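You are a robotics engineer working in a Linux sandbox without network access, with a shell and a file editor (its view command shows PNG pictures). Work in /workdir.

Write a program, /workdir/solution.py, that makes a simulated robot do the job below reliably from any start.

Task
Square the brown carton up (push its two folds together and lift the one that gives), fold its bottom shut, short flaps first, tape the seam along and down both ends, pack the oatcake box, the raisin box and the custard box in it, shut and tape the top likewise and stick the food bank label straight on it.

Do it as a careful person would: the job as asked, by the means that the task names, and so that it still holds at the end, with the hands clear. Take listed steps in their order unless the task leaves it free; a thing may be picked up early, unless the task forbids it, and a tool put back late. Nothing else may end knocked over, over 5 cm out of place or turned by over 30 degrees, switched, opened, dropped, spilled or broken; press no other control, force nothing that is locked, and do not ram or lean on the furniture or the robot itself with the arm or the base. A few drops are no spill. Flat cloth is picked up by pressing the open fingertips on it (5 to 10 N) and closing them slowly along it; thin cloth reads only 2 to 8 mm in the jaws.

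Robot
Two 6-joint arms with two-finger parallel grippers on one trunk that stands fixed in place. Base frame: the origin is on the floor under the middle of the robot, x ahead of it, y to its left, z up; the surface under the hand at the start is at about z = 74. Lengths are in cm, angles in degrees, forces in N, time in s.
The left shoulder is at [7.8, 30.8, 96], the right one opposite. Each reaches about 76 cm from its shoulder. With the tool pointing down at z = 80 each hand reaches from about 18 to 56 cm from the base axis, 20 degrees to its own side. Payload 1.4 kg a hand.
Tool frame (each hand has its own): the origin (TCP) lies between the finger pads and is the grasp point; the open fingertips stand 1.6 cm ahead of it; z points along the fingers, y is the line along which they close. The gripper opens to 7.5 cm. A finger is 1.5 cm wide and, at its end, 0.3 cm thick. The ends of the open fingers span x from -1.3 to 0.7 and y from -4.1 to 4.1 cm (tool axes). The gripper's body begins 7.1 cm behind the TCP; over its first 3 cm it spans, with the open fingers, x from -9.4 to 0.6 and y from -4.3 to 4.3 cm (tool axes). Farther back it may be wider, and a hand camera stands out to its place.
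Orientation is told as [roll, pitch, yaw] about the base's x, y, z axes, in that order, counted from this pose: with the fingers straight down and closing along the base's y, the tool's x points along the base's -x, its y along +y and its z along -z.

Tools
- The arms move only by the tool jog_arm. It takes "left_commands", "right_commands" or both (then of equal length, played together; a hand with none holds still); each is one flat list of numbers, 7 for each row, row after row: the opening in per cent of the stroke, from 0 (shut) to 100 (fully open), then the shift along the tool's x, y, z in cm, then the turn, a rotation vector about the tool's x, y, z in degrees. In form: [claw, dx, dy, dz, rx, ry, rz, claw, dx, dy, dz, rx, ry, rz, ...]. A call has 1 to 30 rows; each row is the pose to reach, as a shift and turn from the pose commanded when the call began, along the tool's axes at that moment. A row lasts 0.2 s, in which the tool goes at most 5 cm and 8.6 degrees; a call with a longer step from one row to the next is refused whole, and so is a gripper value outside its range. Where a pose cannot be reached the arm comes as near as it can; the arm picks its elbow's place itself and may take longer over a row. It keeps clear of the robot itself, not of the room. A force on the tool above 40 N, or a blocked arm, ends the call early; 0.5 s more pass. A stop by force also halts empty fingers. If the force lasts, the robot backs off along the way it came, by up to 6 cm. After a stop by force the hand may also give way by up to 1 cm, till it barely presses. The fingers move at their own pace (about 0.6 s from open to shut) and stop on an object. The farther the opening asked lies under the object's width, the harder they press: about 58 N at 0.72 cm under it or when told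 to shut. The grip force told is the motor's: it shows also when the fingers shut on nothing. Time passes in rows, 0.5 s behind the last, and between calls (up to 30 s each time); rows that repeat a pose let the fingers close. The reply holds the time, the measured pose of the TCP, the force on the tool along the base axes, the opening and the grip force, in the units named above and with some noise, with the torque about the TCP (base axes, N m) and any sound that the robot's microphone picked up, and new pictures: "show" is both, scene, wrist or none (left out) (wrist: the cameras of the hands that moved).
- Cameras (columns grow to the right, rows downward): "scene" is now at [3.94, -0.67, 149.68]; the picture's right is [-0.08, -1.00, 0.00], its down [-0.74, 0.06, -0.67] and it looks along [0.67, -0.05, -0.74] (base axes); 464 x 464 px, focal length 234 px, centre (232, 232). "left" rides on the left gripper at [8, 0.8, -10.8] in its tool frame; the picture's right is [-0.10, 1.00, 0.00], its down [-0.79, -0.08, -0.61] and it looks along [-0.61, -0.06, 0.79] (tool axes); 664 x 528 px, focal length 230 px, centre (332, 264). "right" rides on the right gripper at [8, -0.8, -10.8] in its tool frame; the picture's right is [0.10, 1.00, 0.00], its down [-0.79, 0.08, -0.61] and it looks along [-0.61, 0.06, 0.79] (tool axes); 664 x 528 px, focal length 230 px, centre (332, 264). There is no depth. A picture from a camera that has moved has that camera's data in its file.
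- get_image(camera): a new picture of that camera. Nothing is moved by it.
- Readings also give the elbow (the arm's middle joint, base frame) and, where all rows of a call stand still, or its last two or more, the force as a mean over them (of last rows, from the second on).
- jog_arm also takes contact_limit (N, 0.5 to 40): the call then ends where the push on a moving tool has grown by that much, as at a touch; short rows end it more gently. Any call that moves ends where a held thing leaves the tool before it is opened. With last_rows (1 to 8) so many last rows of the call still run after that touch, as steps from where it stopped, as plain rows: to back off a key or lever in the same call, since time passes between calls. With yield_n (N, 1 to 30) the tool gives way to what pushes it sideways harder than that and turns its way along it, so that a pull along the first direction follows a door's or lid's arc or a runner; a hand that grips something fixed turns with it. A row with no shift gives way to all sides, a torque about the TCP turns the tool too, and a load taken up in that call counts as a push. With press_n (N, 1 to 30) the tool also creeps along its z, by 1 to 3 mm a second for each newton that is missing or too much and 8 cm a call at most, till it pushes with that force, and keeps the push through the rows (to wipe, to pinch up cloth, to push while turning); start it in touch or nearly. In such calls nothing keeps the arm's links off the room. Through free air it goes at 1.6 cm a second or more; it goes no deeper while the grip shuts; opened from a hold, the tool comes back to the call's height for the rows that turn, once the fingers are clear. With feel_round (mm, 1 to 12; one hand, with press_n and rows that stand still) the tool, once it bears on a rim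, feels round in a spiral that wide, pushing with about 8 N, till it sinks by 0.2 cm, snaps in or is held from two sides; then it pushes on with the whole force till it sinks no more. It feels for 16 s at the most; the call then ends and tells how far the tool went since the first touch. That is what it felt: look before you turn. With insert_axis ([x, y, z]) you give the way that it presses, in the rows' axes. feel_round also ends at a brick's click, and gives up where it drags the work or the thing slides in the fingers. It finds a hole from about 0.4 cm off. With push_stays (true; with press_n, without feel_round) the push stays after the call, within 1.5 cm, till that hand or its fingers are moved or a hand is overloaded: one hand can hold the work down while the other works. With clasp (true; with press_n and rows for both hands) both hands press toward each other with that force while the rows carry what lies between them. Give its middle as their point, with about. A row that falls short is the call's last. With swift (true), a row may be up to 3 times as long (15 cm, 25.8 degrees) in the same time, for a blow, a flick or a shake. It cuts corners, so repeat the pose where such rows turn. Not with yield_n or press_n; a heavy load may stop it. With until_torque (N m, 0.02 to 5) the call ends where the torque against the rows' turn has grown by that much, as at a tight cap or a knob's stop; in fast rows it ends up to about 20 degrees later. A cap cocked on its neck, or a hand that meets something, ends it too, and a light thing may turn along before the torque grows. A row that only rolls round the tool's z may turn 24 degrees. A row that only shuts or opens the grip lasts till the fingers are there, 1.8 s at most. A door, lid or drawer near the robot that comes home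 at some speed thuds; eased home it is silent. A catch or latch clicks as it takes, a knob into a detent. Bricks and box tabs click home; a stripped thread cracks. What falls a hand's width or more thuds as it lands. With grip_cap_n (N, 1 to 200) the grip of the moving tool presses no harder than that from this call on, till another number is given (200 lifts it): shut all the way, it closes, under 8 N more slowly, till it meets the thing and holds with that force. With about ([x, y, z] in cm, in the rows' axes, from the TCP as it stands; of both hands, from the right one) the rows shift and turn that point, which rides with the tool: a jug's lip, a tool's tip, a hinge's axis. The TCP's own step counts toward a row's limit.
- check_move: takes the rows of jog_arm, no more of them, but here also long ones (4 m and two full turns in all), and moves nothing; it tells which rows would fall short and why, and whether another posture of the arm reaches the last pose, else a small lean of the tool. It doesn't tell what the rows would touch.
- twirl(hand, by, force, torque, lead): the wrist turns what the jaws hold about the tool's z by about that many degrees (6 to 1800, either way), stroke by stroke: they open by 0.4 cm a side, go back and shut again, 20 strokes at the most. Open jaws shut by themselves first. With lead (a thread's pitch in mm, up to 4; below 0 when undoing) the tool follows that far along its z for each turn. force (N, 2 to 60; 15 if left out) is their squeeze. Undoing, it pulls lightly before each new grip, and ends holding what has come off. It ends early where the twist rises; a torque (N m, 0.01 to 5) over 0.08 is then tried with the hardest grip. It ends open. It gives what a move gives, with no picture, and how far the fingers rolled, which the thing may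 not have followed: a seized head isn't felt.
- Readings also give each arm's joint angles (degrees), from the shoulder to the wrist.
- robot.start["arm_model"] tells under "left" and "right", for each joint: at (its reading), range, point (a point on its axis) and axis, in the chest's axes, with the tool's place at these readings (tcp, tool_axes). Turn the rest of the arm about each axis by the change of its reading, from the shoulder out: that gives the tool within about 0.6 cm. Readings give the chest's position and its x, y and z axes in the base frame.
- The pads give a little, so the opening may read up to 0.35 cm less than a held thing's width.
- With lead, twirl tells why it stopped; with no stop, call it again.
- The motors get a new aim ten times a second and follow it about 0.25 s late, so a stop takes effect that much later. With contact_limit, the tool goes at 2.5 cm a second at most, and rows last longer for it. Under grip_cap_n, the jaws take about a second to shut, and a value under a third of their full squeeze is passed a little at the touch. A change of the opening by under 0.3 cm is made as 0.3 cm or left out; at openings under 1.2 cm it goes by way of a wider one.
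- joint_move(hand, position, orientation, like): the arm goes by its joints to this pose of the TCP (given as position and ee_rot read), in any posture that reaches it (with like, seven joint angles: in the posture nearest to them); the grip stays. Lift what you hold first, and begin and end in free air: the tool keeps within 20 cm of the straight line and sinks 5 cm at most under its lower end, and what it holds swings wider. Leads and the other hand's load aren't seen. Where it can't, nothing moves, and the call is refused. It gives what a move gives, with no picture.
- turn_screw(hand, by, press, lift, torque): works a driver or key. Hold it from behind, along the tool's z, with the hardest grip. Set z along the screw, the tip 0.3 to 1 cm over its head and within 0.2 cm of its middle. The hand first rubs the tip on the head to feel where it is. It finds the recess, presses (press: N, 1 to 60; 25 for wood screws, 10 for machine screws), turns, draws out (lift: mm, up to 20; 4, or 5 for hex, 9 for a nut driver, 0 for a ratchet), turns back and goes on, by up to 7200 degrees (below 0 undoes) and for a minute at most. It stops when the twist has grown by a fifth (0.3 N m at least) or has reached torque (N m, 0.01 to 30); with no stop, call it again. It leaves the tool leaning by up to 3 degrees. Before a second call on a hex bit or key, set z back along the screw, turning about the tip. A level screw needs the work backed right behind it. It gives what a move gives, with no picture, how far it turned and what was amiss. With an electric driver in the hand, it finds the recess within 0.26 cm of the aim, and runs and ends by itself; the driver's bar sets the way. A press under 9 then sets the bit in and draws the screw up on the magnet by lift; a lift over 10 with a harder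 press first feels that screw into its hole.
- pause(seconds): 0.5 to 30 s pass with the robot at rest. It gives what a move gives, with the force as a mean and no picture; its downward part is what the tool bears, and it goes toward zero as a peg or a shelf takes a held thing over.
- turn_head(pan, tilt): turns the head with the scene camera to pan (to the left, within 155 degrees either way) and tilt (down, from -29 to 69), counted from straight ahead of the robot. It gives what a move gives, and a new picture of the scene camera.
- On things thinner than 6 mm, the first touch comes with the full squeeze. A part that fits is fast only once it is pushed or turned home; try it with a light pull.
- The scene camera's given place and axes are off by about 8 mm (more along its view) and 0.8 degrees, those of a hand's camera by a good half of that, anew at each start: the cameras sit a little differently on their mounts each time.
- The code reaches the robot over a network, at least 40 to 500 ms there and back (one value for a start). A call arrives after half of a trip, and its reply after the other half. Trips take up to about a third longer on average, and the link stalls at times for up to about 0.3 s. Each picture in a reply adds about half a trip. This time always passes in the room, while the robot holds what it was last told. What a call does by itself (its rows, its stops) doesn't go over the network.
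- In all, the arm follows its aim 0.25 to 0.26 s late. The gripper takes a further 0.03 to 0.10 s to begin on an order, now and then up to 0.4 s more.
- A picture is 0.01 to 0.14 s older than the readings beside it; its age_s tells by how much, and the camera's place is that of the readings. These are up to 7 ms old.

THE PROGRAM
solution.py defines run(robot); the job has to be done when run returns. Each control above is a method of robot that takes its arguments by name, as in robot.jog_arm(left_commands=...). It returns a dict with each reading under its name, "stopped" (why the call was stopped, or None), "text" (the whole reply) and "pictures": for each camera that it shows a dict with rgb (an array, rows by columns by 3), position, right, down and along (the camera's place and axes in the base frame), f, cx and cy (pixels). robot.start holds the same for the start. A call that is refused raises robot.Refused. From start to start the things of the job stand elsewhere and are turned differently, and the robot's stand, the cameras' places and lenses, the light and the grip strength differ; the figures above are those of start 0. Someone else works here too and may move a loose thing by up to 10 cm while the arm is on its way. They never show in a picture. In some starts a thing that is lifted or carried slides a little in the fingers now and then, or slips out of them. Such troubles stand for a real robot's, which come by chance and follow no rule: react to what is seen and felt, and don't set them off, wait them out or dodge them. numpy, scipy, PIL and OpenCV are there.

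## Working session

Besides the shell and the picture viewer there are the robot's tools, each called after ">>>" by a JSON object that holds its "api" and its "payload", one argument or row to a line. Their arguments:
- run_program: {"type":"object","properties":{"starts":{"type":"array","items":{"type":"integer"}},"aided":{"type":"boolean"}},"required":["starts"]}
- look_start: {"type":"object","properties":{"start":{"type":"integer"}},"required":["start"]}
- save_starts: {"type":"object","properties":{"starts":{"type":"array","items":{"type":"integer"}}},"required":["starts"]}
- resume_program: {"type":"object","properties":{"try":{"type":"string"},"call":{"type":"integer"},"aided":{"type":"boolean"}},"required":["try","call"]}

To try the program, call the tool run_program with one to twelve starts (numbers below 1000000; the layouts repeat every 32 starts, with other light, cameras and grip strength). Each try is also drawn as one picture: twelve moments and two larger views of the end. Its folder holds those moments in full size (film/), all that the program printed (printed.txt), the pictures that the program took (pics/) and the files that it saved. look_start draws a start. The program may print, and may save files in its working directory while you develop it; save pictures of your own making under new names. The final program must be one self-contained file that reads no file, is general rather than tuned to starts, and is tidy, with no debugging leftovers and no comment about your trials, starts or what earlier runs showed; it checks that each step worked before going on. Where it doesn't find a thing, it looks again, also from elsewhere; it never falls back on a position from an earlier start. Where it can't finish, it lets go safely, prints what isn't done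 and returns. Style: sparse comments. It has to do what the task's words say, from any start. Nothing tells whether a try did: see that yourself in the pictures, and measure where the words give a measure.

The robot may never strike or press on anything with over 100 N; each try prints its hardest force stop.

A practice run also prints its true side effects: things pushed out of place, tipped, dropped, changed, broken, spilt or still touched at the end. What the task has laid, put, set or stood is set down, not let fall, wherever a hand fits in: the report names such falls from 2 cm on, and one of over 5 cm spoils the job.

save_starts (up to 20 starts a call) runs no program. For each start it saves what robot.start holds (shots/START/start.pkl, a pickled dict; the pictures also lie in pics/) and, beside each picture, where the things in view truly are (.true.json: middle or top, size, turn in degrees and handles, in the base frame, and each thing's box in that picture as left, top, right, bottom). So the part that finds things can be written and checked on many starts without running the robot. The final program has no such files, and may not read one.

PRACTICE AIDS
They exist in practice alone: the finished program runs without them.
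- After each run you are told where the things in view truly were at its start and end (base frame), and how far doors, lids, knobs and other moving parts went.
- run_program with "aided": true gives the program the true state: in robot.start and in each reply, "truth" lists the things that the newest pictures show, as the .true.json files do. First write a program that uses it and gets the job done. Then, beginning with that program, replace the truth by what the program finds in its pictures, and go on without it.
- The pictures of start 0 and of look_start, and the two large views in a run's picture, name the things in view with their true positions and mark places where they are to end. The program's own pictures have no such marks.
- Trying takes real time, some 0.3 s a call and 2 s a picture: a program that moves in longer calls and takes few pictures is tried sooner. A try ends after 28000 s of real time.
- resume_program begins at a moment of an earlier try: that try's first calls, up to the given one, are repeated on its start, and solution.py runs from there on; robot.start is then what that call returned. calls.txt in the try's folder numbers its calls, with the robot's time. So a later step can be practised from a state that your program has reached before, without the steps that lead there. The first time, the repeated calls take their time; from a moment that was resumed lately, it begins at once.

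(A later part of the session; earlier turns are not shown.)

```bash
cd /workdir && sed -n 1,430p src/job.py
```

```text
# ---------------------------------------------------------------- looking and recovering

class Worker(Body):
    def __init__(self, robot):
        super().__init__(robot)
        self.table = Block((65, -10, TABLE - 10), 0, (90, 150, 10))
        self.things, self.packed, self.put_down = {}, [], None
        self.form, self.hinge, self.ride = FLAT_FORM, UPTURNED, 1.1
        self.label = self.gun_home = self.feeder_home = self.holder = None
        pictures = robot.start['pictures']
        self.white = {hand: table_shade(View(pictures[hand]))[1] for hand in HANDS}
        self.mount = {hand: find_hand_mount(pictures[hand], self.white[hand], self.arm[hand]) for hand in HANDS}

    def blocks(self, *without):
        return [self.table] + [b for name, b in self.things.items() if name not in without]

    def slack(self, hand, aims, *without):
        """The least room, in cm, that these aims leave to the joints' limits and to things not meant to be touched."""
        least = np.inf
        for aim in aims:
            q, margin = aim.joints(hand)
            if margin < 0:
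                return margin - 10
            s = balls(hand, q, (aim.grip or 0) * 0.075)
            asked = balls(hand, q + give(hand, q, aim.p, aim.f)) if aim.f.any() else s
            least = min(least, margin / 3, off_plate(s), off_plate(asked), *(b.gap(s) for b in self.blocks(*without)[1:]))
        return least

    def go(self, left=None, right=None, **options):
        if not self.move(left, right, **options):
            raise Trouble('an arm was stopped')

    def one(self, hand, aims, **options):
        self.go(**{hand: aims}, **options)

    def both(self, aims, **options):
        self.go(*map(aims, HANDS), **options)

    def leave(self, hand):
        way, self.arm[hand].way_out = self.arm[hand].way_out, []
        self.one(hand, way, step=1.5)

    def wait(self, seconds):
        self.take(self.robot.pause(seconds=seconds))

    def look(self):
        view = View(self.robot.get_image(camera='scene')['pictures']['scene'], self.mount['scene'])
        arms = np.vstack([self.shape(h, ik(h, arm.p, arm.R)[0]) for h, arm in self.arm.items()])
        self.sight = Sight(view, table_shade(view)[0], arms)
        return self.sight

    def peer(self, hand):
        """A look through a hand's camera, with the dark fingers left out."""
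        sight = Sight(View(self.robot.get_image(camera=hand)['pictures'][hand], self.mount[hand]), self.white[hand])
        arm = self.arm[hand]
        wedge = sight.area([arm.point(A(0.7, s * (arm.width / 2 + y), z)) for s in (1, -1) for y, z in ((1, 2.4), (6, -6), (6, -13))])
        sight.seen = 1 - cv2.dilate(cv2.medianBlur(fingers(sight.shade), 15), KERNEL) * wedge
        return sight

    def seek(self, name, finder):
        """Finds a thing in the newest picture, or else from other places."""
        found = finder(self.sight)
        for pan, tilt in ((25, 62), (-25, 62)):
            if found is None:
                self.take(self.robot.turn_head(pan=pan, tilt=tilt))
                found = finder(self.look())
                self.take(self.robot.turn_head(**HEAD))
        for hand in HANDS:
            if found is None:
                self.travel(**{hand: LOOKOUT[hand]})
                found = finder(self.peer(hand))
                self.rest()
        if found is None:
            raise Trouble(f'the {name} is not to be seen as it should be')
        return found

    def survey(self):
        self.rest()
        self.look()
        for name in BOXES:
            if name not in self.packed:
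                self.things[name] = self.seek(name, lambda sight: sight.box(name, self.top))
        self.things['gun'] = self.seek('tape gun', lambda sight: sight.gun(self.top))
        self.find_label(self.label is None)
        note(self, 'survey')

    def find_label(self, needed):
        def finder(sight):
            return sight.label(Block((self.edge + 36, self.side - 50, TABLE), 0, (36, 100, 5)))

        self.label = self.seek('label', finder) if needed else finder(self.sight) or self.label
        self.things['feeder'] = Block(self.label.at(1.4), self.label.yaw, (14.2, 12, 7.6))

    def likeliest(self, sight, forms):
        fits = [(sight.card(self.top, self.things.get('gun'), form), form) for form in forms]
        return max((f for f in fits if f[0] and f[0].fit > 0.88), key=lambda f: f[0].fit, default=None)

    def find_carton(self, *forms):
        """Surveys the table and finds the carton in the form it last had, or in the likeliest of those given."""
        self.survey()
        self.things['carton'], self.form = self.seek('carton', lambda sight: self.likeliest(sight, forms or [self.form]))
        note(self, 'carton')
        return self.things['carton']

    def expect(self, place, form=None):
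        self.form = form or self.form
        self.things['carton'] = Block(place.foot, place.yaw, self.form.size)

    def unmoved(self, name, old, new, within):
        note(self, 'unmoved', name, new and (new.foot - old.foot)[:2], new and round(wrap(new.yaw - old.yaw, 180), 1), getattr(new, 'fit', ''))
        if new is None or norm(new.foot - old.foot) > within or abs(wrap(new.yaw - old.yaw, 180)) > 5 * within:
            raise Trouble(f'the {name} has moved')
        return new

    def confirm_carton(self):
        carton = self.things['carton']
        self.unmoved('carton', carton, self.look().card(self.top, self.things.get('gun'), self.form, carton), 1.6)

    def back_off(self):
        """Sets down what a hand still holds and takes both hands clear."""
        for hand, arm in self.arm.items():
            if arm.width < 1 and arm.load:
                arm.held = arm.load = self.put_down = None
            way, arm.way_out, arm.loose = arm.way_out, [], arm.loose and self.holder is not None
            if not way and norm(arm.p - REST[hand].p) > 4:
                grip = arm.grip if arm.held is not None or arm.grip < 5 and arm.width < 0.15 else min(100, arm.width / 0.075 + 30)
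                here = Aim(arm.p, arm.R, TCP, grip=grip)
                backward = -arm.R[:, 2] * (arm.held is None)
                options = [here.but(by) for by in (backward * 5 + Z * 3, backward * 2 + Z * 5, Z * 5, Z * 2)]
                way = [here, next((aim for aim in options if self.slack(hand, [aim], *self.things) > 0), here)]
            if way:
                self.move(**{hand: way}, step=1.2)
        for _ in range(3):
            try:
                return self.put_down and self.put_down()
            except Trouble as trouble:
                print(f'setting down: {trouble}')

    def attempt(self, step, *args, tries=4):
        for left in reversed(range(tries)):
            try:
                return step(*args)
            except Trouble as trouble:
                print(f'{step.__name__}: {trouble}')
                self.back_off()
                if not left:
                    raise


# ---------------------------------------------------------------- the job

class Job(Worker):
    def begin(self):
        self.rest()
        self.mount['scene'] = find_mount(self.take(self.robot.turn_head(**HEAD))['pictures']['scene'])
        self.edge, self.side = self.look().table()
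        self.top = Block((self.edge + 26, self.side - 63, TABLE), 0, (52, 126, 5))
        self.find_carton()

    def make_room(self):
        """Eases the label feeder back a little where it leaves the carton too little room."""
        for _ in range(3):
            self.find_carton()
            label, self.feeder_home = self.label, self.feeder_home or self.label
            by = min(56 - self.things['feeder'].corners()[:, 0].min(), 4 - norm(label.foot - self.feeder_home.foot))
            if by < 0.7:
                return
            way = (-3, 4), (-2.5, -4.5), (1, -4.5), (3.2, -4.5)
            ways = [(hand, [label_aim(label, hand, *at, 0, tilt) for at in way]) for hand in HANDS for tilt in (60, 54)]
            hand, way = max(ways, key=lambda way: min(self.slack(*way, 'feeder'), 2))
            arm, along = self.arm[hand], label.W @ X
            self.travel(**{hand: way[0]})
            self.one(hand, way[1:3], step=2)
            self.steady(hand)
            arm.way_out = way[2::-1]
            self.one(hand, way[3], step=0.6)
            start, push = arm.point(), 4
            while push < 26 and (moved := (arm.point() - start) @ along) < by - 0.4:
                push += 2 * (moved < 0.6) + 0.8
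                self.one(hand, way[3].but(along * moved, p=start, f=along * push), step=0.5)
                note(self, 'feeder', 'food bank label', moved, push)
            self.leave(hand)

    @property
    def spot(self):
        """Where the carton is worked on."""
        limit = self.things['feeder'].corners()[:, 0].min() - 15
        return Block((max(min(39, limit), self.edge + 9), -1, TABLE), 0, self.form.size)

    # ------------------------------------------------------------ boxes

    @property
    def verge(self):
        """How far to the left the boxes have to lie to be out of the way."""
        return min(25.5, self.side - 21)

    def grasps(self, name, options):
        box, rated = self.things[name], []
        for grasp in options:
            aims = [box_aim(box, grasp, up, 100) for up in (0, 5)]
            if min(aim.joints('left')[1] for aim in aims) > 3:
                room = min(self.slack('left', aims[:1], name), 0.5)
                rated.append((abs(grasp[0]) * 3 + abs(grasp[1]) / 2 + abs(grasp[2]) * 2 - room * 25, room, grasp))
        return [grasp for _, room, grasp in sorted(rated) if room > -0.8]

    def lift_box(self, name, grasp):
        box = self.things[name]
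        self.travel(box_aim(box, grasp, 5, 100))
        self.go(box_aim(box, grasp, 3.2))
        box = blend(box, self.unmoved(name, box, self.peer('left').box(name, Block(box.foot, 0, (24, 24, 4))), 2.4), 0.9)
        self.go(box_aim(box, grasp, 2.8))
        self.steady('left')
        self.go(box_aim(box, grasp), step=1)
        if self.left.p[2] > self.left.aim.point(TCP)[2] + 1:
            raise Trouble(f'a finger came down on the {name}')
        self.go(box_aim(box, grasp, grip=0), hold=5, grip_cap_n=12)
        note(self, 'box', name, self.left.width)
        if abs(self.left.width - box.size[1]) > 0.7:
            raise Trouble(f'missed the {name}')
        del self.things[name]
        aim = self.left.aim
        along = aim.R.T @ box.W
        self.left.held = np.array([[*(aim.at + along @ A(x, 0, 2)), 3] for x in np.linspace(-1, 1, 3) * (box.size[0] / 2 - 2)])
        self.left.load, self.put_down = (1.2, aim.at), lambda: self.set_box(name, box, grasp)
        self.go(box_aim(box, grasp, 5.5), step=2)

    def release(self, by):
        self.left.held = self.left.load = self.put_down = None
        self.go(self.left.aim.but(grip=min(100, (self.left.width + by) / 0.075)), hold=3)

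    def set_box(self, name, place, grasp):
        self.travel(box_aim(place, grasp, 5.5))
        self.go([box_aim(place, grasp, 1.5), box_aim(place, grasp, -0.2)], step=1.2)
        self.release(1.7)
        self.things[name] = place
        self.go(box_aim(place, grasp, 5))

    def parking(self, name, grasp, handy):
        """A free place at the left for a box held so; if handy, one where an upright hand can take it again."""
        box, level = self.things[name], (grasp[0], grasp[1], 0, grasp[3])
        others = self.blocks(name)[1:] + [Block((50, self.verge - 42, TABLE), 0, (70, 80, 5))]
        places = [Block((x, y, TABLE), yaw, box.size) for x in np.arange(max(self.edge + 4.5, 27), 64, 1.5)
                  for y in np.arange(self.side - 4.5, self.verge + 2.5, -1) for yaw in (0, 90, 180, -90)]
        for place in sorted(places, key=lambda b: b.foot[0] - b.foot[1] + abs(wrap(b.yaw - box.yaw)) / 40):
            rim = place.rim()
            if rim[:, 0].min() < self.edge + 1.5 or rim[:, 1].max() > self.side - 1.5 or min(b.gap(rim) for b in others) < 2.7:
                continue
            slack = [self.slack('left', [box_aim(place, g, up, 97) for up in (0, 5.5)], name)
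                     for g in (level, *pack_grasps(name))]
            if slack[0] > 0.5 and (not handy or max(slack[1:]) > 1):
                return place, level
        return None

    def park(self, name):
        options = [(shift, pitch, side, turn) for turn in (0, 180) for shift in (0, 2, -2)
                   for pitch in range(-50, 51, 10) for side in (0, 8, -8, 16, -16, 24, -24)]
        for handy, grasp in product((True, False), self.grasps(name, options)[:6]):
            found = self.parking(name, grasp, handy)
            if found:
                self.lift_box(name, grasp)
                self.set_box(name, *found)
                return True
        return False

    def clear_table(self):
        zone = Block((38, self.verge - 40, TABLE), 0, (46, 80, 5))
        for _ in range(6):
            self.find_carton()
            names = [name for name in BOXES if name in self.things and zone.gap(self.things[name].rim()) < 0]
            if not names:
                return
            if not any(self.park(name) for name in sorted(names, key=lambda name: -self.things[name].foot[1])):
                break
        raise Trouble('no way to move the boxes aside')

    # ------------------------------------------------------------ squaring up

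    def opening_slack(self, flat):
        swept = Block(flat.at(0, 6), flat.yaw, (25.2, 49.4, 15))
        room = min(spacing(b, swept) for name, b in self.things.items() if name != 'carton')
        room = min(room, flat.at(-14, 6)[0] - self.edge, flat.corners()[:, 0].min() - self.edge + 2)
        if room < 0:
            return room - 3
        tube = Block(flat.at(0, 7.6), flat.yaw, TUBE)
        feel, hold = pin_aims(flat)
        right = [raise_aim(flat, 0.2, a, out) for a, out in ((0, 2.5), (45, 0), (90, 0), (140, 0))]
        right += [upend_aim(tube, 0, *more, grip=100) for more in ((45, -2.5), (27, 2.5, 0))]
        room = min(room, self.slack('right', right, 'carton'), (-hold.f[2] - 14.5) * 0.3)
        return min(room, self.slack('left', [feel.but(Z * 5, f=Z * 0), feel, hold], 'carton'))

    def flat_place(self, flat):
        places = [Block((x, y, TABLE), yaw, FLAT) for x in np.arange(35, 54, 1.0) for y in range(-26, -3, 2) for yaw in range(-20, 21, 5)]
        places.sort(key=lambda b: norm(b.foot - flat.foot) + abs(b.yaw - flat.yaw) / 6 + abs(b.yaw) / 4 + abs(b.foot[1] + 13) / 3)
        best = -np.inf, None
        for place in places:
            best = max(best, (self.opening_slack(place), place), key=lambda b: b[0])
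            if best[0] > 1.2:
                break
        return best

    def drag(self, flat, place):
        self.travel(*(drag_aim(flat, h, 6) for h in HANDS))
        self.confirm_carton()
        self.both(lambda h: drag_aim(flat, h, 0.2), step=1.5)
        z = {h: self.arm[h].point()[2] - TABLE for h in HANDS}
        way = [blend(flat, place, t) for t in np.linspace(0, 1, 5)]
        pull = {h: unit(drag_aim(place, h, 0).p - drag_aim(flat, h, 0).p + 1e-3) * 3 - Z * 6 for h in HANDS}
        self.both(lambda h: [drag_aim(flat, h, z[h], -Z * 6)] + [drag_aim(b, h, z[h], pull[h]) for b in way], step=1.2)
        self.both(lambda h: [drag_aim(place, h, z[h], -Z * 3), drag_aim(place, h, z[h]), drag_aim(place, h, 6)])
        self.expect(place)

    def lay_out(self):
        """Slides the flat carton to where both hands can open it."""
        for _ in range(3):
            flat = self.things['carton']
            slack, place = self.flat_place(flat)
            note(self, 'lay', place.foot, place.yaw, slack, self.opening_slack(flat))
            if self.opening_slack(flat) > min(slack - 0.5, 0.7) and abs(flat.yaw) < 22:
                return
            self.drag(flat, place)
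            self.find_carton()

    def pin(self, flat):
        """Gets the left fingertip onto the lower layer; returns the table's height as the right one reads it."""
        def aim(x, z, press=0):
            return feel.but(flat.W @ A(x + 1.6, 0, z), f=-Z * press)

        (feel, hold), over = pin_aims(flat), raise_aim(flat, 0, 0, 2.5)
        self.travel(aim(-1.6, 5), over.but(Z * 8))
        self.confirm_carton()
        self.go(aim(-1.6, -0.8), over.but(-Z * 0.6), step=1.2)
        z, floor = (self.arm[h].point()[2] - TABLE for h in HANDS)
        self.go(aim(-1.6, z, 11))
        bare, x, up = self.left.point()[2], 1.0, np.interp(flat.foot[1], [-24, -16], [0.3, 0.45])
        for _ in range(5):
            self.left.way_out = [aim(x, z + 0.7), aim(x - 2.5, z + 2), aim(x - 2.5, 7)]
            self.go([aim(x - 2.6, z + up + 0.4), aim(x - 1.8, z + up), aim(x, z + up)], step=0.5)
            height = self.left.point()[2] - TABLE - z
            self.go(aim(x, z + 0.35, 11))
            thickness = self.left.point()[2] - bare
            note(self, 'pin', height, thickness)
            if 0.12 < thickness < 0.55:
                self.go(hold.but(p=self.left.aim.p), turn=3)
                note(self, 'pinned', hold.f)
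                return floor
            self.go([aim(x, z + 2), aim(x - 2.6, z + 2)], step=1)
            x, up = x + 0.8 * (thickness < 0.55), up - height + (0.7 if thickness < 0.55 else 0.85)
        raise Trouble('found no hold on the lower layer')

    def see_fold(self):
        """The carton's outline when flat, and how far its wall stands up, with the hands on it."""
        carton, self.form = self.likeliest(self.look(), (FLAT_FORM, TUBE_FORM)) or (None, self.form)
        if carton is None:
            raise Trouble('lost sight of the carton')
        self.things['carton'] = carton
        note(self, 'carton')
        return unfolded(carton, self.form)

    def square_up(self):
        flat, angle = unfolded(self.find_carton(FLAT_FORM, TUBE_FORM), self.form)
        if angle > 85:
            return
        if self.form is FLAT_FORM:
            self.lay_out()
            flat = self.things['carton']
        floor = self.pin(flat)
        flat, angle = self.see_fold()
        self.go(right=[raise_aim(flat, floor + 0.25, max(angle - 20, 0), out) for out in (2, -2.4)], step=0.6)
        touch = (self.right.aim.p - self.right.point()) @ flat.W @ Y - 2 if angle < 5 else 0
        note(self, 'under', touch)
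        self.go(right=[raise_aim(flat, floor, max(a, angle - 20), touch * (1 - a / 90), 6) for a in (0, 3, 10, 20, 30, 45, 60)], step=1.2)
        note(self, 'raised')
        if self.see_fold()[1] < 40:
            raise Trouble('the fold did not come up')
        bend = 135
        for _ in range(3):
            self.go(right=[raise_aim(flat, floor, a, 0, 4) for a in np.linspace(75, bend, 6)], step=1.2)
            note(self, 'bent', bend)
            self.wait(8)
            self.go(right=[raise_aim(flat, floor, a, 1) for a in (bend - 10, 112, 100)] + [raise_aim(flat, floor, 88, 5)], step=1.5)
            angle = self.see_fold()[1]
            if not 55 < angle < 88:
                break
            bend = min(bend + (91 - angle) * 1.5, 152)
        self.go(right=self.right.aim.but((0, -3, 3)))
        self.leave('left')
        if unfolded(self.find_carton(FLAT_FORM, TUBE_FORM), self.form)[1] < 84:
            raise Trouble('the carton is not square')

    def tip_up(self, lying, spot):
        """Takes the lying carton by its upper near flap, draws it upright and carries it to the spot."""
        near = Block(lying.at(spot.foot[0] - lying.at(lying.size[0] / 2 + WIDE)[0]), lying.yaw, lying.size)
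        goal = Block(spot.at(-lying.size[0] / 2 - WIDE), spot.yaw, lying.size)
        way = [upend_aim(lying, 0, 50, -3, grip=100).but((0, -3, 2)), upend_aim(lying, 0, 45, -2.5, 0, 100), upend_aim(lying, 0, up=0, grip=100)]
        self.travel(right=way[0])
        self.confirm_carton()
        self.right.way_out, self.right.loose = way[::-1], True
        self.go(right=way[1:], step=2)
        self.go(right=[upend_aim(lying, 0, up=0, grip=45), upend_aim(lying, 10, grip=32), upend_aim(lying, 20, grip=20)], step=1.5)
        self.go(right=upend_aim(lying, 20), hold=4, grip_cap_n=20)
        note(self, 'pinched', self.right.width)
        if not 0.1 < self.right.width < 1:
            raise Trouble('missed the flap')
        self.right.way_out, self.right.loose = [upend_aim(near, 70, 55, -4, grip=100)], False
        self.go(right=[upend_aim(blend(lying, near, min((a - 20) / 40, 1)), a, up=a / 55) for a in range(27, 91, 9)], step=2, turn=3)
        note(self, 'stood')
        self.right.way_out = []
        self.go(right=[upend_aim(near, 90, up=2.6), upend_aim(goal, 90, up=2.6)], step=1.2, turn=3)
        note(self, 'carried')
        self.go(right=[upend_aim(goal, 90, up=0.3), upend_aim(goal, 90, up=0.3, grip=50)], step=1, hold=2)
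        self.go(right=[upend_aim(goal, 90, 70, -2.5, grip=70), upend_aim(goal, 90, 55, -3.5, grip=70).but((-2, -5, 0))], step=1.5)

    def stand_up(self, hinge, form):
        upright = standing(hinge, 0, 0)
        lying = self.find_carton(form, upright)
        for _ in range(3):
            if self.form is form and (abs(lying.yaw) > 20 or self.slack('right', [upend_aim(lying, 0, up=0, grip=100)], 'carton') < -0.5):
                self.swing(A(max(43, self.edge + 14), -4, TABLE), -lying.yaw, True)
                lying = self.find_carton(form, upright)
        if self.form is form:
            self.tip_up(lying, self.spot)
            self.expect(self.spot, upright)
            self.find_carton(form, upright)
        if self.form is form:
            raise Trouble('the carton did not stand up')
        self.hinge = hinge

    # ------------------------------------------------------------ moving the carton
```

```bash
cd /workdir && sed -n 431,900p src/job.py
```

```text
    def clasp(self, aim):
        """Brings both fingertips onto opposite walls; returns how far out of their aims they bear."""
        self.travel(*(aim(h, 3.5, 0).but(Z * 2.5) for h in HANDS))
        self.confirm_carton()
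        self.both(lambda h: aim(h, 1.5, 0), step=2)
        self.steady(*HANDS)
        self.both(lambda h: [aim(h, 0, 0), aim(h, -0.3, 4)], step=0.7)
        out = np.mean([(self.arm[h].point() - aim(h, 0, 0).p) @ (aim(h, 1, 0).p - aim(h, 0, 0).p) for h in HANDS])
        note(self, 'clasp', round(out, 2))
        if abs(out) > 1.2:
            raise Trouble('the fingers did not meet the walls')
        return out

    def swing(self, goal, turn, lying=False):
        """Holds two opposite walls between shut fingertips, slides the carton and turns it as far as the arms allow."""
        def aim(h, out, f, t=0, up=0):
            centre = carton.foot + (goal - carton.foot) * t + Z * ((LYING[2] if lying else self.hinge) - 2.8 + up)
            return clasp_aim(centre, way + by * t, reach, h, 40 if carton.size[2] < self.hinge + 6 else 48, out, f, lead * (t > 0))

        carton = self.things['carton']
        pairs = [(90 + wrap(carton.yaw + offset, 180), reach) for offset, reach in ((0, LONG), (90, WIDE))[:2 - lying]]
        strokes = [(np.clip(way + turn, 45, 135) - way, way, reach) for way, reach in pairs if abs(way - 90) < 53 or lying]
        by, way, reach = min(strokes, key=lambda s: abs(turn - s[0]))
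        lead, force = np.clip(by / 5, -1, 1) * (0.3 + 0.55 * len(self.packed)), 5 + 0.7 * len(self.packed)
        out = self.clasp(aim)
        self.both(lambda h: [aim(h, out, force, t) for t in np.linspace(0, 1, 9)], step=1, hold=1)
        note(self, 'swung')
        self.both(lambda h: [aim(h, out, 0, 1), aim(h, 2, 0, 1), aim(h, 2.5, 0, 1, 3)], step=1)
        self.expect(Block(goal, carton.yaw + by, carton.size))

    def shove(self, by):
        """Pushes the carton away, or draws it nearer, by the two ends of a long wall."""
        carton, way = self.things['carton'], np.sign(by)
        goal = Block(carton.foot + X * by, 0, carton.size)
        self.travel(*(shove_aim(carton, h, way, 3).but((0, 2 * SIDE[h], 2)) for h in HANDS))
        self.confirm_carton()
        self.both(lambda h: shove_aim(carton, h, way, 1.5), step=2)
        self.steady(*HANDS)
        push = X * way * 0.5 * len(self.packed)
        self.both(lambda h: [shove_aim(place, h, way).but(f=push) for place in (carton, goal)], step=0.7, hold=1)
        self.both(lambda h: [shove_aim(goal, h, way, 1.5), shove_aim(goal, h, way, 2).but((0, 4 * SIDE[h], 3))], step=1.5)
        self.expect(goal)

    def position(self, place=None, taped_end=False):
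        """Brings the standing carton square onto its place; if asked, with its taped end to the left."""
        for _ in range(9):
            carton, goal = self.find_carton(), (place or self.spot).foot
            turn, off = -carton.yaw, carton.foot - goal
            if taped_end and self.sight.taped(carton, self.hinge + 0.3, -1) > self.sight.taped(carton, self.hinge + 0.3, 1) + 0.3:
                turn = (turn + 200) % 360 - 20 if abs(turn) < 20 else wrap(turn + 180)
            if abs(turn) > 8 or abs(off[1]) > 3:
                self.swing(goal, turn)
            elif not -1.6 < off[0] < np.clip(42 - goal[0], 1.6, 3):
                self.shove(-off[0])
            else:
                return carton
        raise Trouble('the carton does not come into place')

    def topple(self):
        """Lets the shut carton down on its far side, pivoting between two fingertips."""
        def aim(h, out, f, angle=0):
            return topple_aim(carton, edge, h, angle, out, f)

        carton = self.find_carton(standing(UPTURNED, 90, 90))
        if self.sight.taped(carton, UPTURNED + 0.3, 1) < 0.3:
            return
        carton, edge = self.position(), self.spot.at(-6)
        out = self.clasp(aim)
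        self.both(lambda h: [aim(h, out, 6, a) for a in range(0, 91, 10)], step=1, hold=2)
        note(self, 'toppled')
        self.both(lambda h: [aim(h, out, 0, 90), aim(h, 2, 0, 90), aim(h, 3.5, 0, 90).but(Z * 3)], step=1)
        self.expect(Block(edge + X * LYING[0] / 2, 0, LYING), LYING_FORM)
        carton = self.find_carton(LYING_FORM)
        if self.sight.taped(carton, LYING[2], 1) > 0.3:
            raise Trouble('the carton did not tip over')

    # ------------------------------------------------------------ flaps

    def touch_flaps(self, aims, confirm=True):
        """Brings fingertips onto flaps; aims gives their poses by how far off the card they are."""
        self.travel(**aims(3))
        if confirm:
            self.confirm_carton()
        self.go(**aims(1.5))
        self.steady(*aims(0))
        self.go(**aims(0), step=1)

    def crease(self, carton, long, hands, angles):
        """Folds flaps, matching the fingers' push to how far they lag; a hand that presses on the carton braces it."""
        braces = {h: arm.aim for h, arm in self.arm.items() if h not in hands and arm.aim.f.any()}
        push, down = 5.5 if long else 4, dict.fromkeys(hands, 0)
        for angle in angles:
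            for _ in range(5):
                aims = {h: flap_aim(carton, self.hinge, h, long, angle, 0, push, down[h]) for h in hands}
                sideways = sum(aim.f for aim in aims.values()) * (0.6, 0.6, 0)
                self.go(**aims, **{h: aim.but(f=aim.f - sideways) for h, aim in braces.items()}, step=1)
                off = {h: self.arm[h].point(aim.at) - aim.p for h, aim in aims.items()}
                lag = np.mean([flap_axes(carton, h, long, angle)[0] @ off[h] for h in hands])
                note(self, 'crease' if long else 'crs', angle, round(lag, 2), round(push, 1), A(*down.values()))
                push = np.clip(push + 1.8 * lag, 2, 10 if long else 7)
                for h in hands:
                    down[h] = np.clip(down[h] + 1.5 * (off[h][2] - lag * sin(angle)), -2, 3)
                if lag < 0.45:
                    break
            if abs(lag) > 2:
                raise Trouble('a flap does not follow the finger')

    def leave_flaps(self, carton, long, angles):
        self.go(**{h: [flap_aim(carton, self.hinge, h, long, a, 1.5) for a in np.linspace(angle - 12, 45, 5)] for h, angle in angles.items()}, step=1.5)

    def fold_short(self):
        """Bends the short flaps well past level, so that they stay down; boxes inside stop the right one."""
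        carton, before = self.position(), self.form
        deep = ['left'] if self.packed else HANDS
        self.touch_flaps(lambda out: {h: flap_aim(carton, self.hinge, h, False, 0, out) for h in HANDS})
        self.crease(carton, False, HANDS, (14, 24, 34, 46, 60, 75, 92))
        self.crease(carton, False, deep, (110, 130, 151))
        self.wait(4)
        self.leave_flaps(carton, False, {h: 151 if h in deep else 92 for h in HANDS})
        self.both(lambda h: flap_aim(carton, self.hinge, h, False, 40, 4), step=2)
        note(self, 'short')
        self.find_carton(standing(self.hinge, 90, 0), before)
        if self.form is before:
            raise Trouble('a short flap still stands')

    def fold_long(self):
        def flaps(*hands):
            return lambda out: {h: flap_aim(carton, self.hinge, h, True, 0, out) for h in hands}

        def short(*more):
            return flap_aim(carton, self.hinge, 'right', False, *more).but(carton.W @ X * 2.6, R=carton.W @ lean(90, 32), at=TIP, grip=0)

        carton, before, angles = self.position(), self.form, (12, 18, 24, 30, 36, 43, 50, 58, 66, 74, 82, 90)
        aside = Block(carton.at(0, 5 * bool(self.packed)), carton.yaw, carton.size)
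        if self.packed:
            self.touch_flaps(lambda out: {**flaps('left')(out), 'right': short(45, out)})
            self.go(right=[short(70, 0, 2), short(95, 0, 11)], step=1)
            self.crease(carton, True, ['left'], angles[:8])
            self.go(right=[short(85), short(50, 3), short(30, 5)], step=1.5)
            self.crease(carton, True, ['left'], angles[8:])
            self.leave_flaps(carton, True, {'left': 90})
            self.go([flap_aim(aside, self.hinge, 'left', True, *more) for more in ((45, 1.5), (56,), (74, 0, 3), (90, 0, 11))], step=1.2)
            self.touch_flaps(flaps('right'), False)
            self.crease(carton, True, ['right'], angles)
        else:
            self.touch_flaps(flaps(*HANDS))
            self.crease(carton, True, HANDS, angles)
        self.go(flap_aim(aside, self.hinge, 'left', True, 90, 0, 9), flap_aim(carton, self.hinge, 'right', True, 90, 0, 9))
        self.wait(4)
        self.leave_flaps(carton, True, {'right': 90})
        self.leave_flaps(aside, True, {'left': 90})
        self.go(self.left.aim.but((0, 3, 4)), self.right.aim.but((-1, -6, 3)))
        note(self, 'short')
        self.expect(carton, standing(self.hinge, 90, 53))
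        self.find_carton(self.form, before)
        if self.form is before:
            raise Trouble('a long flap still stands')

    def hold(self, carton):
        """Presses both long flaps shut under the left hand's open jaws."""
        above = carton.size[2] - self.hinge
        self.travel(hold_aim(carton, self.hinge, above + 3))
        self.confirm_carton()
        self.steady('left')
        self.go([hold_aim(carton, self.hinge, min(z, above), f) for z, f in ((4, 0), (2, 3), (0.4, 8), (0.4, 15))], step=1)
        note(self, 'held')
        if abs(self.left.point()[2] - self.left.aim.p[2]) > 1.3:
            raise Trouble('the flaps do not lie flat')
        self.things['carton'] = Block(carton.foot, carton.yaw, (*carton.size[:2], self.hinge + 0.3))

    # ------------------------------------------------------------ tape

    def confirm_gun(self, gun):
        return self.unmoved('tape gun', gun, self.peer('right').gun(Block(gun.at(6), 0, (36, 36, 6))), 2.5)

    def swivel_gun(self, to):
        """Slides and turns the gun on the table toward a place, as far as the wrist allows."""
        def within_reach(t, turn):
            return all(swivel_aim(blend(gun, to, k, 360), turn).joints('right')[1] > 2 for k in np.linspace(0, t, 9))

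        gun = self.things['gun']
        share, turn = next((way for way in product((1, 0.75, 0.5, 0.25), (0, 180)) if within_reach(*way)), (0, 0))
        if not share:
            raise Trouble('the tape gun is out of reach')
        way = [blend(gun, to, t, 360) for t in np.linspace(0, share, 5)]
        self.travel(right=swivel_aim(gun, turn, 8, 100))
        self.confirm_gun(gun)
        self.go(right=swivel_aim(gun, turn), step=2)
        self.go(right=swivel_aim(gun, turn, 0, 0), hold=3, grip_cap_n=200)
        if not 1.5 < self.right.width < 3.6:
            raise Trouble('missed the tape gun')
        self.go(right=[swivel_aim(place, turn, 0.5) for place in way] + [swivel_aim(way[-1], turn)], step=1, turn=3)
        self.go(right=swivel_aim(way[-1], turn, 0, 100), hold=2)
        self.go(right=swivel_aim(way[-1], turn, 8))
        self.things['gun'] = way[-1]
        self.survey()

    def gun_slack(self, gun):
        return self.slack('right', [gun_aim(gun, up) for up in (0, 8)], 'gun')

    def gun_station(self, gun):
        """The nearest place for the gun where the hand can take it the way it tapes with."""
        places = [Gun(gun.foot + (x, y, 0), yaw) for x, y, yaw in product(range(-10, 7, 2), range(-10, 11, 2), range(20, 61, 5))]
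        others = self.blocks('gun')[1:] + [Block(self.spot.foot, 0, (40, 54, 10))]
        for place in sorted(places, key=lambda g: norm(g.at(9.5) - gun.at(9.5)) + abs(g.yaw - gun.yaw) / 6):
            if place.at(-9)[0] > self.edge and self.gun_slack(place) > 3.5 and min(b.gap(place.rim()) for b in others) > 2:
                return place
        raise Trouble('no place to take the tape gun from')

    def ready_gun(self):
        self.survey()
        self.gun_home = self.gun_home or self.things['gun']
        for _ in range(4):
            if self.gun_slack(self.things['gun']) < 1:
                self.swivel_gun(self.gun_station(self.things['gun']))

    def stow_gun(self):
        """Leaves the gun as it was found."""
        for _ in range(3):
            self.survey()
            gun, home = self.things['gun'], self.gun_home
            if norm(gun.at(9.5) - home.at(9.5)) < 2 and abs(gun.yaw - home.yaw) < 10:
                return
            self.swivel_gun(home)
        raise Trouble('the tape gun is not back in its place')

    def take_gun(self):
        gun = self.things['gun']
        self.travel(right=gun_aim(gun, 8))
        self.go(right=gun_aim(gun, 3.5))
        seen = self.confirm_gun(gun)
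        self.go(right=gun_aim(seen, 3))
        self.steady('right')
        self.go(right=gun_aim(seen), step=1.2)
        self.go(right=gun_aim(seen, grip=0), hold=4, grip_cap_n=200)
        note(self, 'gun', self.right.width)
        if not 1.5 < self.right.width < 3.6:
            raise Trouble('missed the tape gun')
        place = seen if self.gun_slack(gun) > 2 else self.gun_station(gun)
        del self.things['gun']
        self.right.held = np.column_stack([(GUN_BALLS[:, :3] - HANDLE) @ GUN_GRIP, GUN_BALLS[:, 3]])
        self.right.load, self.put_down = (4.5, GUN_GRIP.T @ X * 8), lambda: self.set_gun(place)
        self.go(right=gun_aim(seen, 10, 0), step=2)
        note(self, 'gunup', 'red tape gun', self.right.p)
        return place

    def set_gun(self, place):
        self.travel(right=gun_aim(place, 9, 0), step=3, turn=6)
        note(self, 'gundown', 'red tape gun', self.right.p, self.right.width)
        self.go(right=[gun_aim(place, 3, 0), gun_aim(place, 0.5, 0)], step=1.2)
        self.right.held = self.right.load = self.put_down = None
        self.go(right=gun_aim(place, 0.2, 0), step=1)
        self.go(right=gun_aim(place, 0.2), hold=3)
        self.things['gun'] = place
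        self.go(right=gun_aim(place, 8), step=2)

    def run_tape(self, carton):
        """Lays tape up the right end wall and along the seam to just past its middle.

        The height that the roller rides at, as read, also tells by how much the camera misjudges its distance.
        """
        def aim(*more):
            return roller_aim(carton, self.hinge, roller, 0.6 * (1.7 - self.ride), *more)

        def roll(y, z, fy=0, fz=0, **options):
            self.go(hold_aim(carton, self.hinge, 0.4, 15, 0.6 * fy), aim(y, z, fy, fz), step=0.7, **options)
            at = carton.W.T @ (self.right.point(roller) - carton.at(z=self.hinge))
            note(self, 'roll', round(y, 1), round(z, 1), fy, fz, at)
            return at[1:]

        roller = GUN_GRIP.T @ (ROLLER - HANDLE)
        self.travel(right=aim(-LONG - 6, -3), step=3, turn=6)
        self.steady('right')
        seen = self.look().roller(self.right.point(roller))
        note(self, 'roller', seen is not None and seen - self.right.point(roller))
        if seen is None:
            raise Trouble('the tape gun sits askew in the hand')
        roller = self.right.R.T @ (seen - self.right.p)
        low = max(-6.5, 5 - self.hinge)
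        roll(-LONG - 3.5, low)
        self.steady('right')
        self.right.way_out = [aim(-LONG - 5, 0), aim(-LONG - 6, 5)]
        wall = roll(-LONG + 0.3, low, hold=1)[0]
        roll(wall, low, 6.5)
        roll(wall, self.ride - 2.4, 6.5)
        for z in np.arange(self.ride - 1.6, 4.5, 0.6):
            y, top = roll(wall, z, 2.5)
            if y > wall + 1.8:
                break
        else:
            raise Trouble('the roller did not get over the edge')
        self.right.way_out = []
        for y, force in ((2.8, 2), (2.4, 7.5), (2.4, 7.5)):
            top = roll(wall + y, top - 0.3, 0, -force)[1] + 0.2
        self.ride = np.clip(top, 0.3, 2.4)
        roll(wall + 14.4, top, 0.9, -7.5)
        self.go(right=[aim(wall + 14.4, top), aim(wall + 13, top + 4), aim(wall + 4, top + 6)], step=1.2)

    def tape_end(self, second):
        self.ready_gun()
        carton = self.position(taped_end=second)
        self.hold(carton)
        place = self.take_gun()
        self.run_tape(carton)
        self.set_gun(place)
        self.go([hold_aim(carton, self.hinge, 0.4), hold_aim(carton, self.hinge, 5)], step=1.2)
        self.travel(REST['left'], inspect_aim(carton, self.hinge))
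        down = self.peer('right').tape_down(carton, self.hinge)
        carton = self.find_carton(standing(self.hinge, 90, 90), self.form)
        along = min(self.sight.taped(carton, self.hinge + 0.3, side) for side in (-1, 1)[:1 + second])
        note(self, 'taped', along, down)
        if along < 0.9 or down < 3:
            raise Trouble('the tape does not cover the seam and the end')
        self.expect(carton, standing(self.hinge, 90, 90))

    # ------------------------------------------------------------ packing

    def pack(self, name):
        self.position()
        options = pack_grasps(name)
        if not self.grasps(name, options) and self.park(name):
            self.position()
        if not self.grasps(name, options):
            raise Trouble(f'no hold on the {name}')
        carton = self.things['carton']
        aims = pack_way(carton, BOXES[name], len(self.packed))
        self.lift_box(name, self.grasps(name, options)[0])
        self.travel(aims[0], step=3)
        self.steady('left')
        self.confirm_carton()
        for i, aim in enumerate(aims[1:]):
            self.left.way_out = aims[i::-1]
            self.go(aim, step=1.2)
            note(self, 'pack', name)
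        self.release(1)
        self.leave('left')
        note(self, 'pack', name)
        if not self.peer('left').patches(name, Block(carton.foot, carton.yaw, (15, 22, 8)), 8, 2):
            raise Trouble(f'the {name} is not in the carton')
        self.packed.append(name)

    # ------------------------------------------------------------ label

    def take_label(self):
        """Pinches the end that overhangs the feeder and peels the label off; returns the hand and its tilt."""
        def rating(hand, tilt):
            way = [label_aim(label, hand, *more, tilt=tilt) for more in ((-3, 2), (-1.5, 0), (1.5, 0), (-2, 12))]
            return min(self.slack(hand, way, 'feeder'), 2.5) - tilt / 50

        self.find_label(True)
        label = self.label
        hand, tilt = max(product(HANDS, (48, 55, 62, 68)), key=lambda way: rating(*way) - (way[1] < 55))
        self.travel(**{hand: label_aim(label, hand, -3, 2, tilt=tilt)})
        seen = self.peer(hand).label(Block(label.foot, 0, (30, 30, 8)))
        label = blend(label, self.unmoved('label', label, seen, 3), 0.7)
        self.one(hand, label_aim(label, hand, -1.5, tilt=tilt))
        self.steady(hand)
        self.one(hand, label_aim(label, hand, 1.5, tilt=tilt), step=1)
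        self.arm[hand].loose = True
        self.one(hand, label_aim(label, hand, 1.5, 1, 0, tilt), hold=6, grip_cap_n=15)
        note(self, 'pinch', hand, tilt, 'food bank label')
        self.one(hand, [label_aim(label, hand, 1, 4, 0, tilt), label_aim(label, hand, -2, 12, 0, tilt)], step=1.5)
        self.arm[hand].held = np.array([[0, 0, 4, 4], [0, 1.5 * SIDE[hand], 8.5, 4]])
        return hand, tilt

    def stick_label(self):
        limit = self.things['feeder'].corners()[:, 0].min() - 21
        carton = self.position(Block((max(min(39, limit), self.edge + 9, 33), -1, TABLE), 0, LABEL))
        hand, tilt = self.holder = self.holder or self.take_label()
        other, s = HANDS[hand == 'left'], SIDE[hand]
        hover, goal = (Block(carton.at(x, s * y, UPRIGHT + 0.2), carton.yaw, LABEL) for x, y in ((-2.5, 5), (2.6, 0)))
        self.travel(**{hand: stick_aim(hover, hand, tilt, -3, 11)})
        self.steady(hand)
        self.confirm_carton()
        end = Block(hover.at(0, -5.5 * s, 3), hover.yaw, LABEL)
        seen = self.sight.label_end(end, s)
        note(self, 'over', 'food bank label', carton.yaw, seen and seen.foot - end.foot, seen and seen.yaw)
        self.arm[hand].held = self.holder = None
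        if seen is None:
            self.arm[hand].loose = False
            raise Trouble('the label is not in the hand')
        place = goal
        self.one(hand, stick_aim(place, hand, tilt, -3, 10.5))
        self.steady(hand)
        self.one(hand, [stick_aim(place, hand, tilt, -9.7 * (1 - cos(a)), 0.7 + 9.7 * sin(a)) for a in (48, 36, 24, 12, 0)], step=0.8)
        note(self, 'laid', 'food bank label')
        self.travel(**{other: rub_aim(goal, other, 0, 4, 5)})
        self.one(other, [rub_aim(goal, other, 0, *more) for more in ((3.8, 0), (3.8, 0, 6), (3.8, 1), (0.3, 1.5), (0.3, 0), (0.3, 0, 9))], step=1)
        self.one(hand, stick_aim(place, hand, tilt, 0.3, 1.2, 20), hold=3)
        self.one(hand, [stick_aim(place, hand, tilt, 4.5, 1.2, 20), stick_aim(place, hand, tilt, 12, 6, 20)], step=0.8)
        self.arm[hand].loose = False
        self.one(other, [rub_aim(goal, other, 0, 0.3, up) for up in (0, 1.5, 6)], step=1.5)

    def smooth_label(self):
        """Presses the label down all over, and checks that it lies straight."""
        carton = self.position()
        label = self.sight.stuck_label(carton, Block(carton.at(z=UPRIGHT + 0.2), carton.yaw, LABEL))
        note(self, 'done', 'food bank label', carton.yaw, label and label.foot - carton.foot, label and label.yaw)
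        if label is None or abs(wrap(label.yaw - carton.yaw, 180)) > 8:
            raise Trouble('the label does not lie straight on the top')
        self.travel(rub_aim(label, 'left', 0, -3.8, 4))
        self.confirm_carton()
        for y, x in product((-3.8, 0, 3.8), (-2.2, 2.2)):
            self.go([rub_aim(label, 'left', x, y, *more) for more in ((1.5,), (0,), (0, 6), (0,), (1.5,))], step=1.5)
        self.go(self.left.aim.but(Z * 4))

    def plan(self):
        def shut(end):
            return [(f'fold the {end} short flaps', self.fold_short), (f'fold the {end} long flaps', self.fold_long),
                    (f'tape one end of the {end}', self.tape_end, False), (f'tape the other end of the {end}', self.tape_end, True)]

        return [('find the things', self.begin), ('clear the table', self.clear_table), ('make room', self.make_room),
                ('square the carton up', self.square_up), ('stand it on end', self.stand_up, UPTURNED, TUBE_FORM), *shut('bottom'),
                ('tip it over', self.topple), ('stand it upright', self.stand_up, UPRIGHT, LYING_FORM),
                *((f'pack the {name}', self.pack, name) for name in BOXES), *shut('top'),
                ('stick the label on', self.stick_label), ('press the label down', self.smooth_label), ('put the tape gun back', self.stow_gun)]
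```

```bash
cd /workdir && cat lg.sh tmp/jb.py && grep -n "roll\|taped\|held" runs/108_start21/full.txt | cut -c1-170 | sed -n 28,75p
```

```text
# lg.sh run start pattern [n] [width]
grep -E "$3" /workdir/runs/$1_start$2/full.txt | cut -c1-${5:-150} | tail -${4:-30}
exec(open('/workdir/tmp/base.py').read())
os.chdir('/workdir/tmp')
exec(open('/workdir/src/dev.py').read()); exec(open('/workdir/src/job.py').read()); print=_print
def load(run,tag):
    d=glob.glob(f'/workdir/runs/{run}')[0]
    b=object.__new__(Job); t,s,last=pickle.load(open(f'{d}/ck_{tag}.pkl','rb')); vars(b).update(vars(build(s))); b.last=last
    b.left,b.right=b.arm['left'],b.arm['right']; return b
173:[roll t567] -9.90 2.80 0 -7.50 [-0.5 -9.5 2.8] Le[0.3 0.1 -0.2] Re[-0.2 0.5 -0. ] btf=-2 ftf=4 lbf=94 lw=87
174:[roll t568] -9.90 2.70 0 -7.50 [-0.4 -9.5 2.7] Le[0.3 0.1 -0.2] Re[-0.  0.5 0.1] btf=-2 ftf=4 lbf=94 lw=87
176:[roll t572] 2.10 2.90 0.90 -7.50 [-0.3 2.5 2.7] Le[0.3 0.1 -0.2] Re[0.1 0.4 -0.2] btf=-2 ftf=4 lbf=94 lw=87
181:[taped t607] 1.00 6.00 
299:[held t911] Le[-0.6 0.1 -0.3] ftf=82 lw=87 rtf=94
303:[roller t936] [-2. -1.2 0. ] Le[-0.6 0.1 -0.3] Re[-0.1 0.2 -0.2] ftf=82 lw=87 rtf=94
304:[roll t938] -14.70 -5.60 0 0 [-0.3 -14.5 -5.5] Le[-0.5 0.1 -0.3] Re[0.2 0.2 0.1] ftf=82 lw=87 rtf=94
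305:[roll t943] -10.90 -5.60 0 0 [-0.5 -12.  -5.7] Le[-0.5 0.1 -0.3] Re[-0. -1.1 -0.1] ftf=82 lw=87 rtf=94
307:[roll t945] -12.00 -5.60 6.50 0 [-0.2 -11.2 -5.2] Le[-0.6 -0.2 -0.2] Re[0.1 0.8 0.4] ftf=83 lw=87 rtf=94
309:[roll t947] -12.00 0.00 6.50 0 [-0.2 -11.2  0. ] Le[-0.6 -0.2 -0.2] Re[0.2 0.8 0. ] ftf=83 lw=87 rtf=94
310:[roll t948] -12.00 0.80 2.50 0 [0.3 -11.1  1.3] Le[-0.5 0.1 -0.2] Re[0.7 0.9 0.5] ftf=82 lw=87 rtf=94
311:[roll t949] -12.00 1.40 2.50 0 [0.1 -11.2  1.8] Le[-0.5 0.1 -0.2] Re[0.5 0.9 0.4] ftf=82 lw=87 rtf=94
312:[roll t950] -12.00 2.00 2.50 0 [0.1 -11.1  2.3] Le[-0.5 0.1 -0.2] Re[0.5 1. 0.3] ftf=82 lw=87 rtf=94
313:[roll t951] -12.00 2.60 2.50 0 [0.3 -9.3 3.4] Le[-0.5 0.1 -0.2] Re[0.6 2.8 0.8] ftf=83 lw=87 rtf=94
314:[roll t953] -9.20 3.10 0 -2 [-0.7 -9.  2.8] Le[-0.5 0.1 -0.3] Re[-0.3 0.2 -0.3] ftf=82 lw=87 rtf=94
316:[roll t954] -9.60 2.70 0 -7.50 [-1.3 -9.8 1.9] Le[-0.5 0.1 -0.3] Re[-0.9 -0.2 -0.8] lw=87 rtf=94
317:[roll t955] -9.60 1.80 0 -7.50 [-0.8 -9.5 1.9] Le[-0.5 0.1 -0.3] Re[-0.3 0.1 0. ] lw=87 rtf=94
319:[roll t960] 2.40 2.10 0.90 -7.50 [-0.4 2.8 1.9] Le[-0.5 0.1 -0.3] Re[-0.2 0.4 -0.2] lw=87 rtf=94
322:  ! t971 stopped in row 30 (right hand): the held thing left the tool; the commanded pose is now the measured one
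330:[held t1014] Le[-1.2 1.1 -0.3] lw=87 rtf=94
334:[roller t1039] [-2.1 -1.5 0. ] Le[-1.2 1.2 -0.3] Re[0.2 0.1 0.3] lw=87 rtf=94
335:[roll t1042] -14.70 -5.60 0 0 [-0.2 -14.2 -5.3] Le[-1.2 1.2 -0.3] Re[0. 0.5 0.3] lw=87 rtf=94
336:[roll t1047] -10.90 -5.60 0 0 [-0.2 -12.3 -5.6] Le[-1.2 1.2 -0.3] Re[0.1 -1.4 0. ] lw=87 rtf=94
338:[roll t1048] -12.30 -5.60 6.50 0 [0.1 -11.5 -5.4] Le[-1.3 0.8 -0.2] Re[0.3 0.8 0.2] lw=87 rtf=94
340:[roll t1051] -12.30 -0.30 6.50 0 [0.2 -11.5 -0.4] Le[-1.3 0.8 -0.2] Re[0.4 0.9 -0. ] lw=87 rtf=94
341:[roll t1052] -12.30 0.50 2.50 0 [0.3 -11.7  0.9] Le[-1.3 1. -0.3] Re[0.5 0.7 0.4] lw=87 rtf=94
342:[roll t1053] -12.30 1.10 2.50 0 [1. -10.1  2. ] Le[-1.3 1. -0.3] Re[1.1 2.3 1. ] lw=87 rtf=94
343:[roll t1055] -9.50 1.70 0 -2 [0. -8.7 2. ] Le[-1.2 1.1 -0.3] Re[0.2 0.8 0.3] lw=87 rtf=94
345:[roll t1056] -9.90 1.90 0 -7.50 [-0.1 -9.2 1.9] Le[-1.2 1.1 -0.3] Re[0.1 0.7 -0. ] lw=87 rtf=94
346:[roll t1057] -9.90 1.80 0 -7.50 [-0. -9.2 1.9] Le[-1.2 1.1 -0.3] Re[0.1 0.8 0.1] lw=87 rtf=94
348:[roll t1061] 2.10 2.10 0.90 -7.50 [-0.4 2.5 1.9] Le[-1.2 1. -0.3] Re[-0.2 0.4 -0.2] lw=87 rtf=94
353:[taped t1095] 1.00 6.20 
377:[held t1199] Le[-0.5 0.6 -0.2] lw=87 rtf=93
381:[roller t1225] [-2.2 -1.5 0. ] Le[-0.5 0.6 -0.2] Re[0.4 0. 0.4] lw=87 rtf=93
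382:[roll t1228] -14.70 -5.60 0 0 [0. -14.6 -5.4] Le[-0.5 0.6 -0.3] Re[0.3 0.1 0.2] lw=87 rtf=93
383:[roll t1232] -10.90 -5.60 0 0 [-0. -12.3 -5.6] Le[-0.5 0.6 -0.3] Re[0.3 -1.4 -0. ] lw=87 rtf=93
385:[roll t1233] -12.30 -5.60 6.50 0 [0.3 -11.4 -5.3] Le[-0.6 0.3 -0.3] Re[0.5 0.9 0.3] lw=87 rtf=93
386:[roll t1235] -12.30 -0.30 6.50 0 [0.3 -11.4 -0.3] Le[-0.5 0.3 -0.3] Re[0.5 0.9 -0. ] lw=87 rtf=93
387:[roll t1236] -12.30 0.50 2.50 0 [0.2 -11.8  0.7] Le[-0.6 0.4 -0.3] Re[0.4 0.6 0.2] lw=87 rtf=93
388:[roll t1237] -12.30 1.10 2.50 0 [0.5 -11.6  1.4] Le[-0.6 0.4 -0.3] Re[0.7 0.8 0.3] lw=87 rtf=93
389:[roll t1238] -12.30 1.70 2.50 0 [0.9 -9.5 2.6] Le[-0.6 0.4 -0.3] Re[0.9 2.9 0.9] lw=87 rtf=93
390:[roll t1240] -9.50 2.30 0 -2 [-0.1 -9.  2.3] Le[-0.6 0.6 -0.3] Re[0.1 0.5 0. ] lw=87 rtf=93
392:[roll t1241] -9.90 2.20 0 -7.50 [-0.2 -9.4 2.2] Le[-0.5 0.6 -0.3] Re[0.  0.5 -0. ] lw=87 rtf=93
393:[roll t1242] -9.90 2.10 0 -7.50 [-0.1 -9.4 2.2] Le[-0.5 0.6 -0.3] Re[0.1 0.5 0.1] lw=87 rtf=93
395:[roll t1247] 2.10 2.40 0.90 -7.50 [-0.4 2.3 2.2] Le[-0.5 0.6 -0.3] Re[0.  0.2 -0.2] lw=87 rtf=93
400:[taped t1280] 1.00 1.80 
406:[held t1291] Le[-0.3 0.1 -0.3] lw=87 rtf=93
410:[roller t1316] [-1.7 -1.7 0. ] Le[-0.3 0.1 -0.3] Re[0. -0.1 0.1] lw=87 rtf=93
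```

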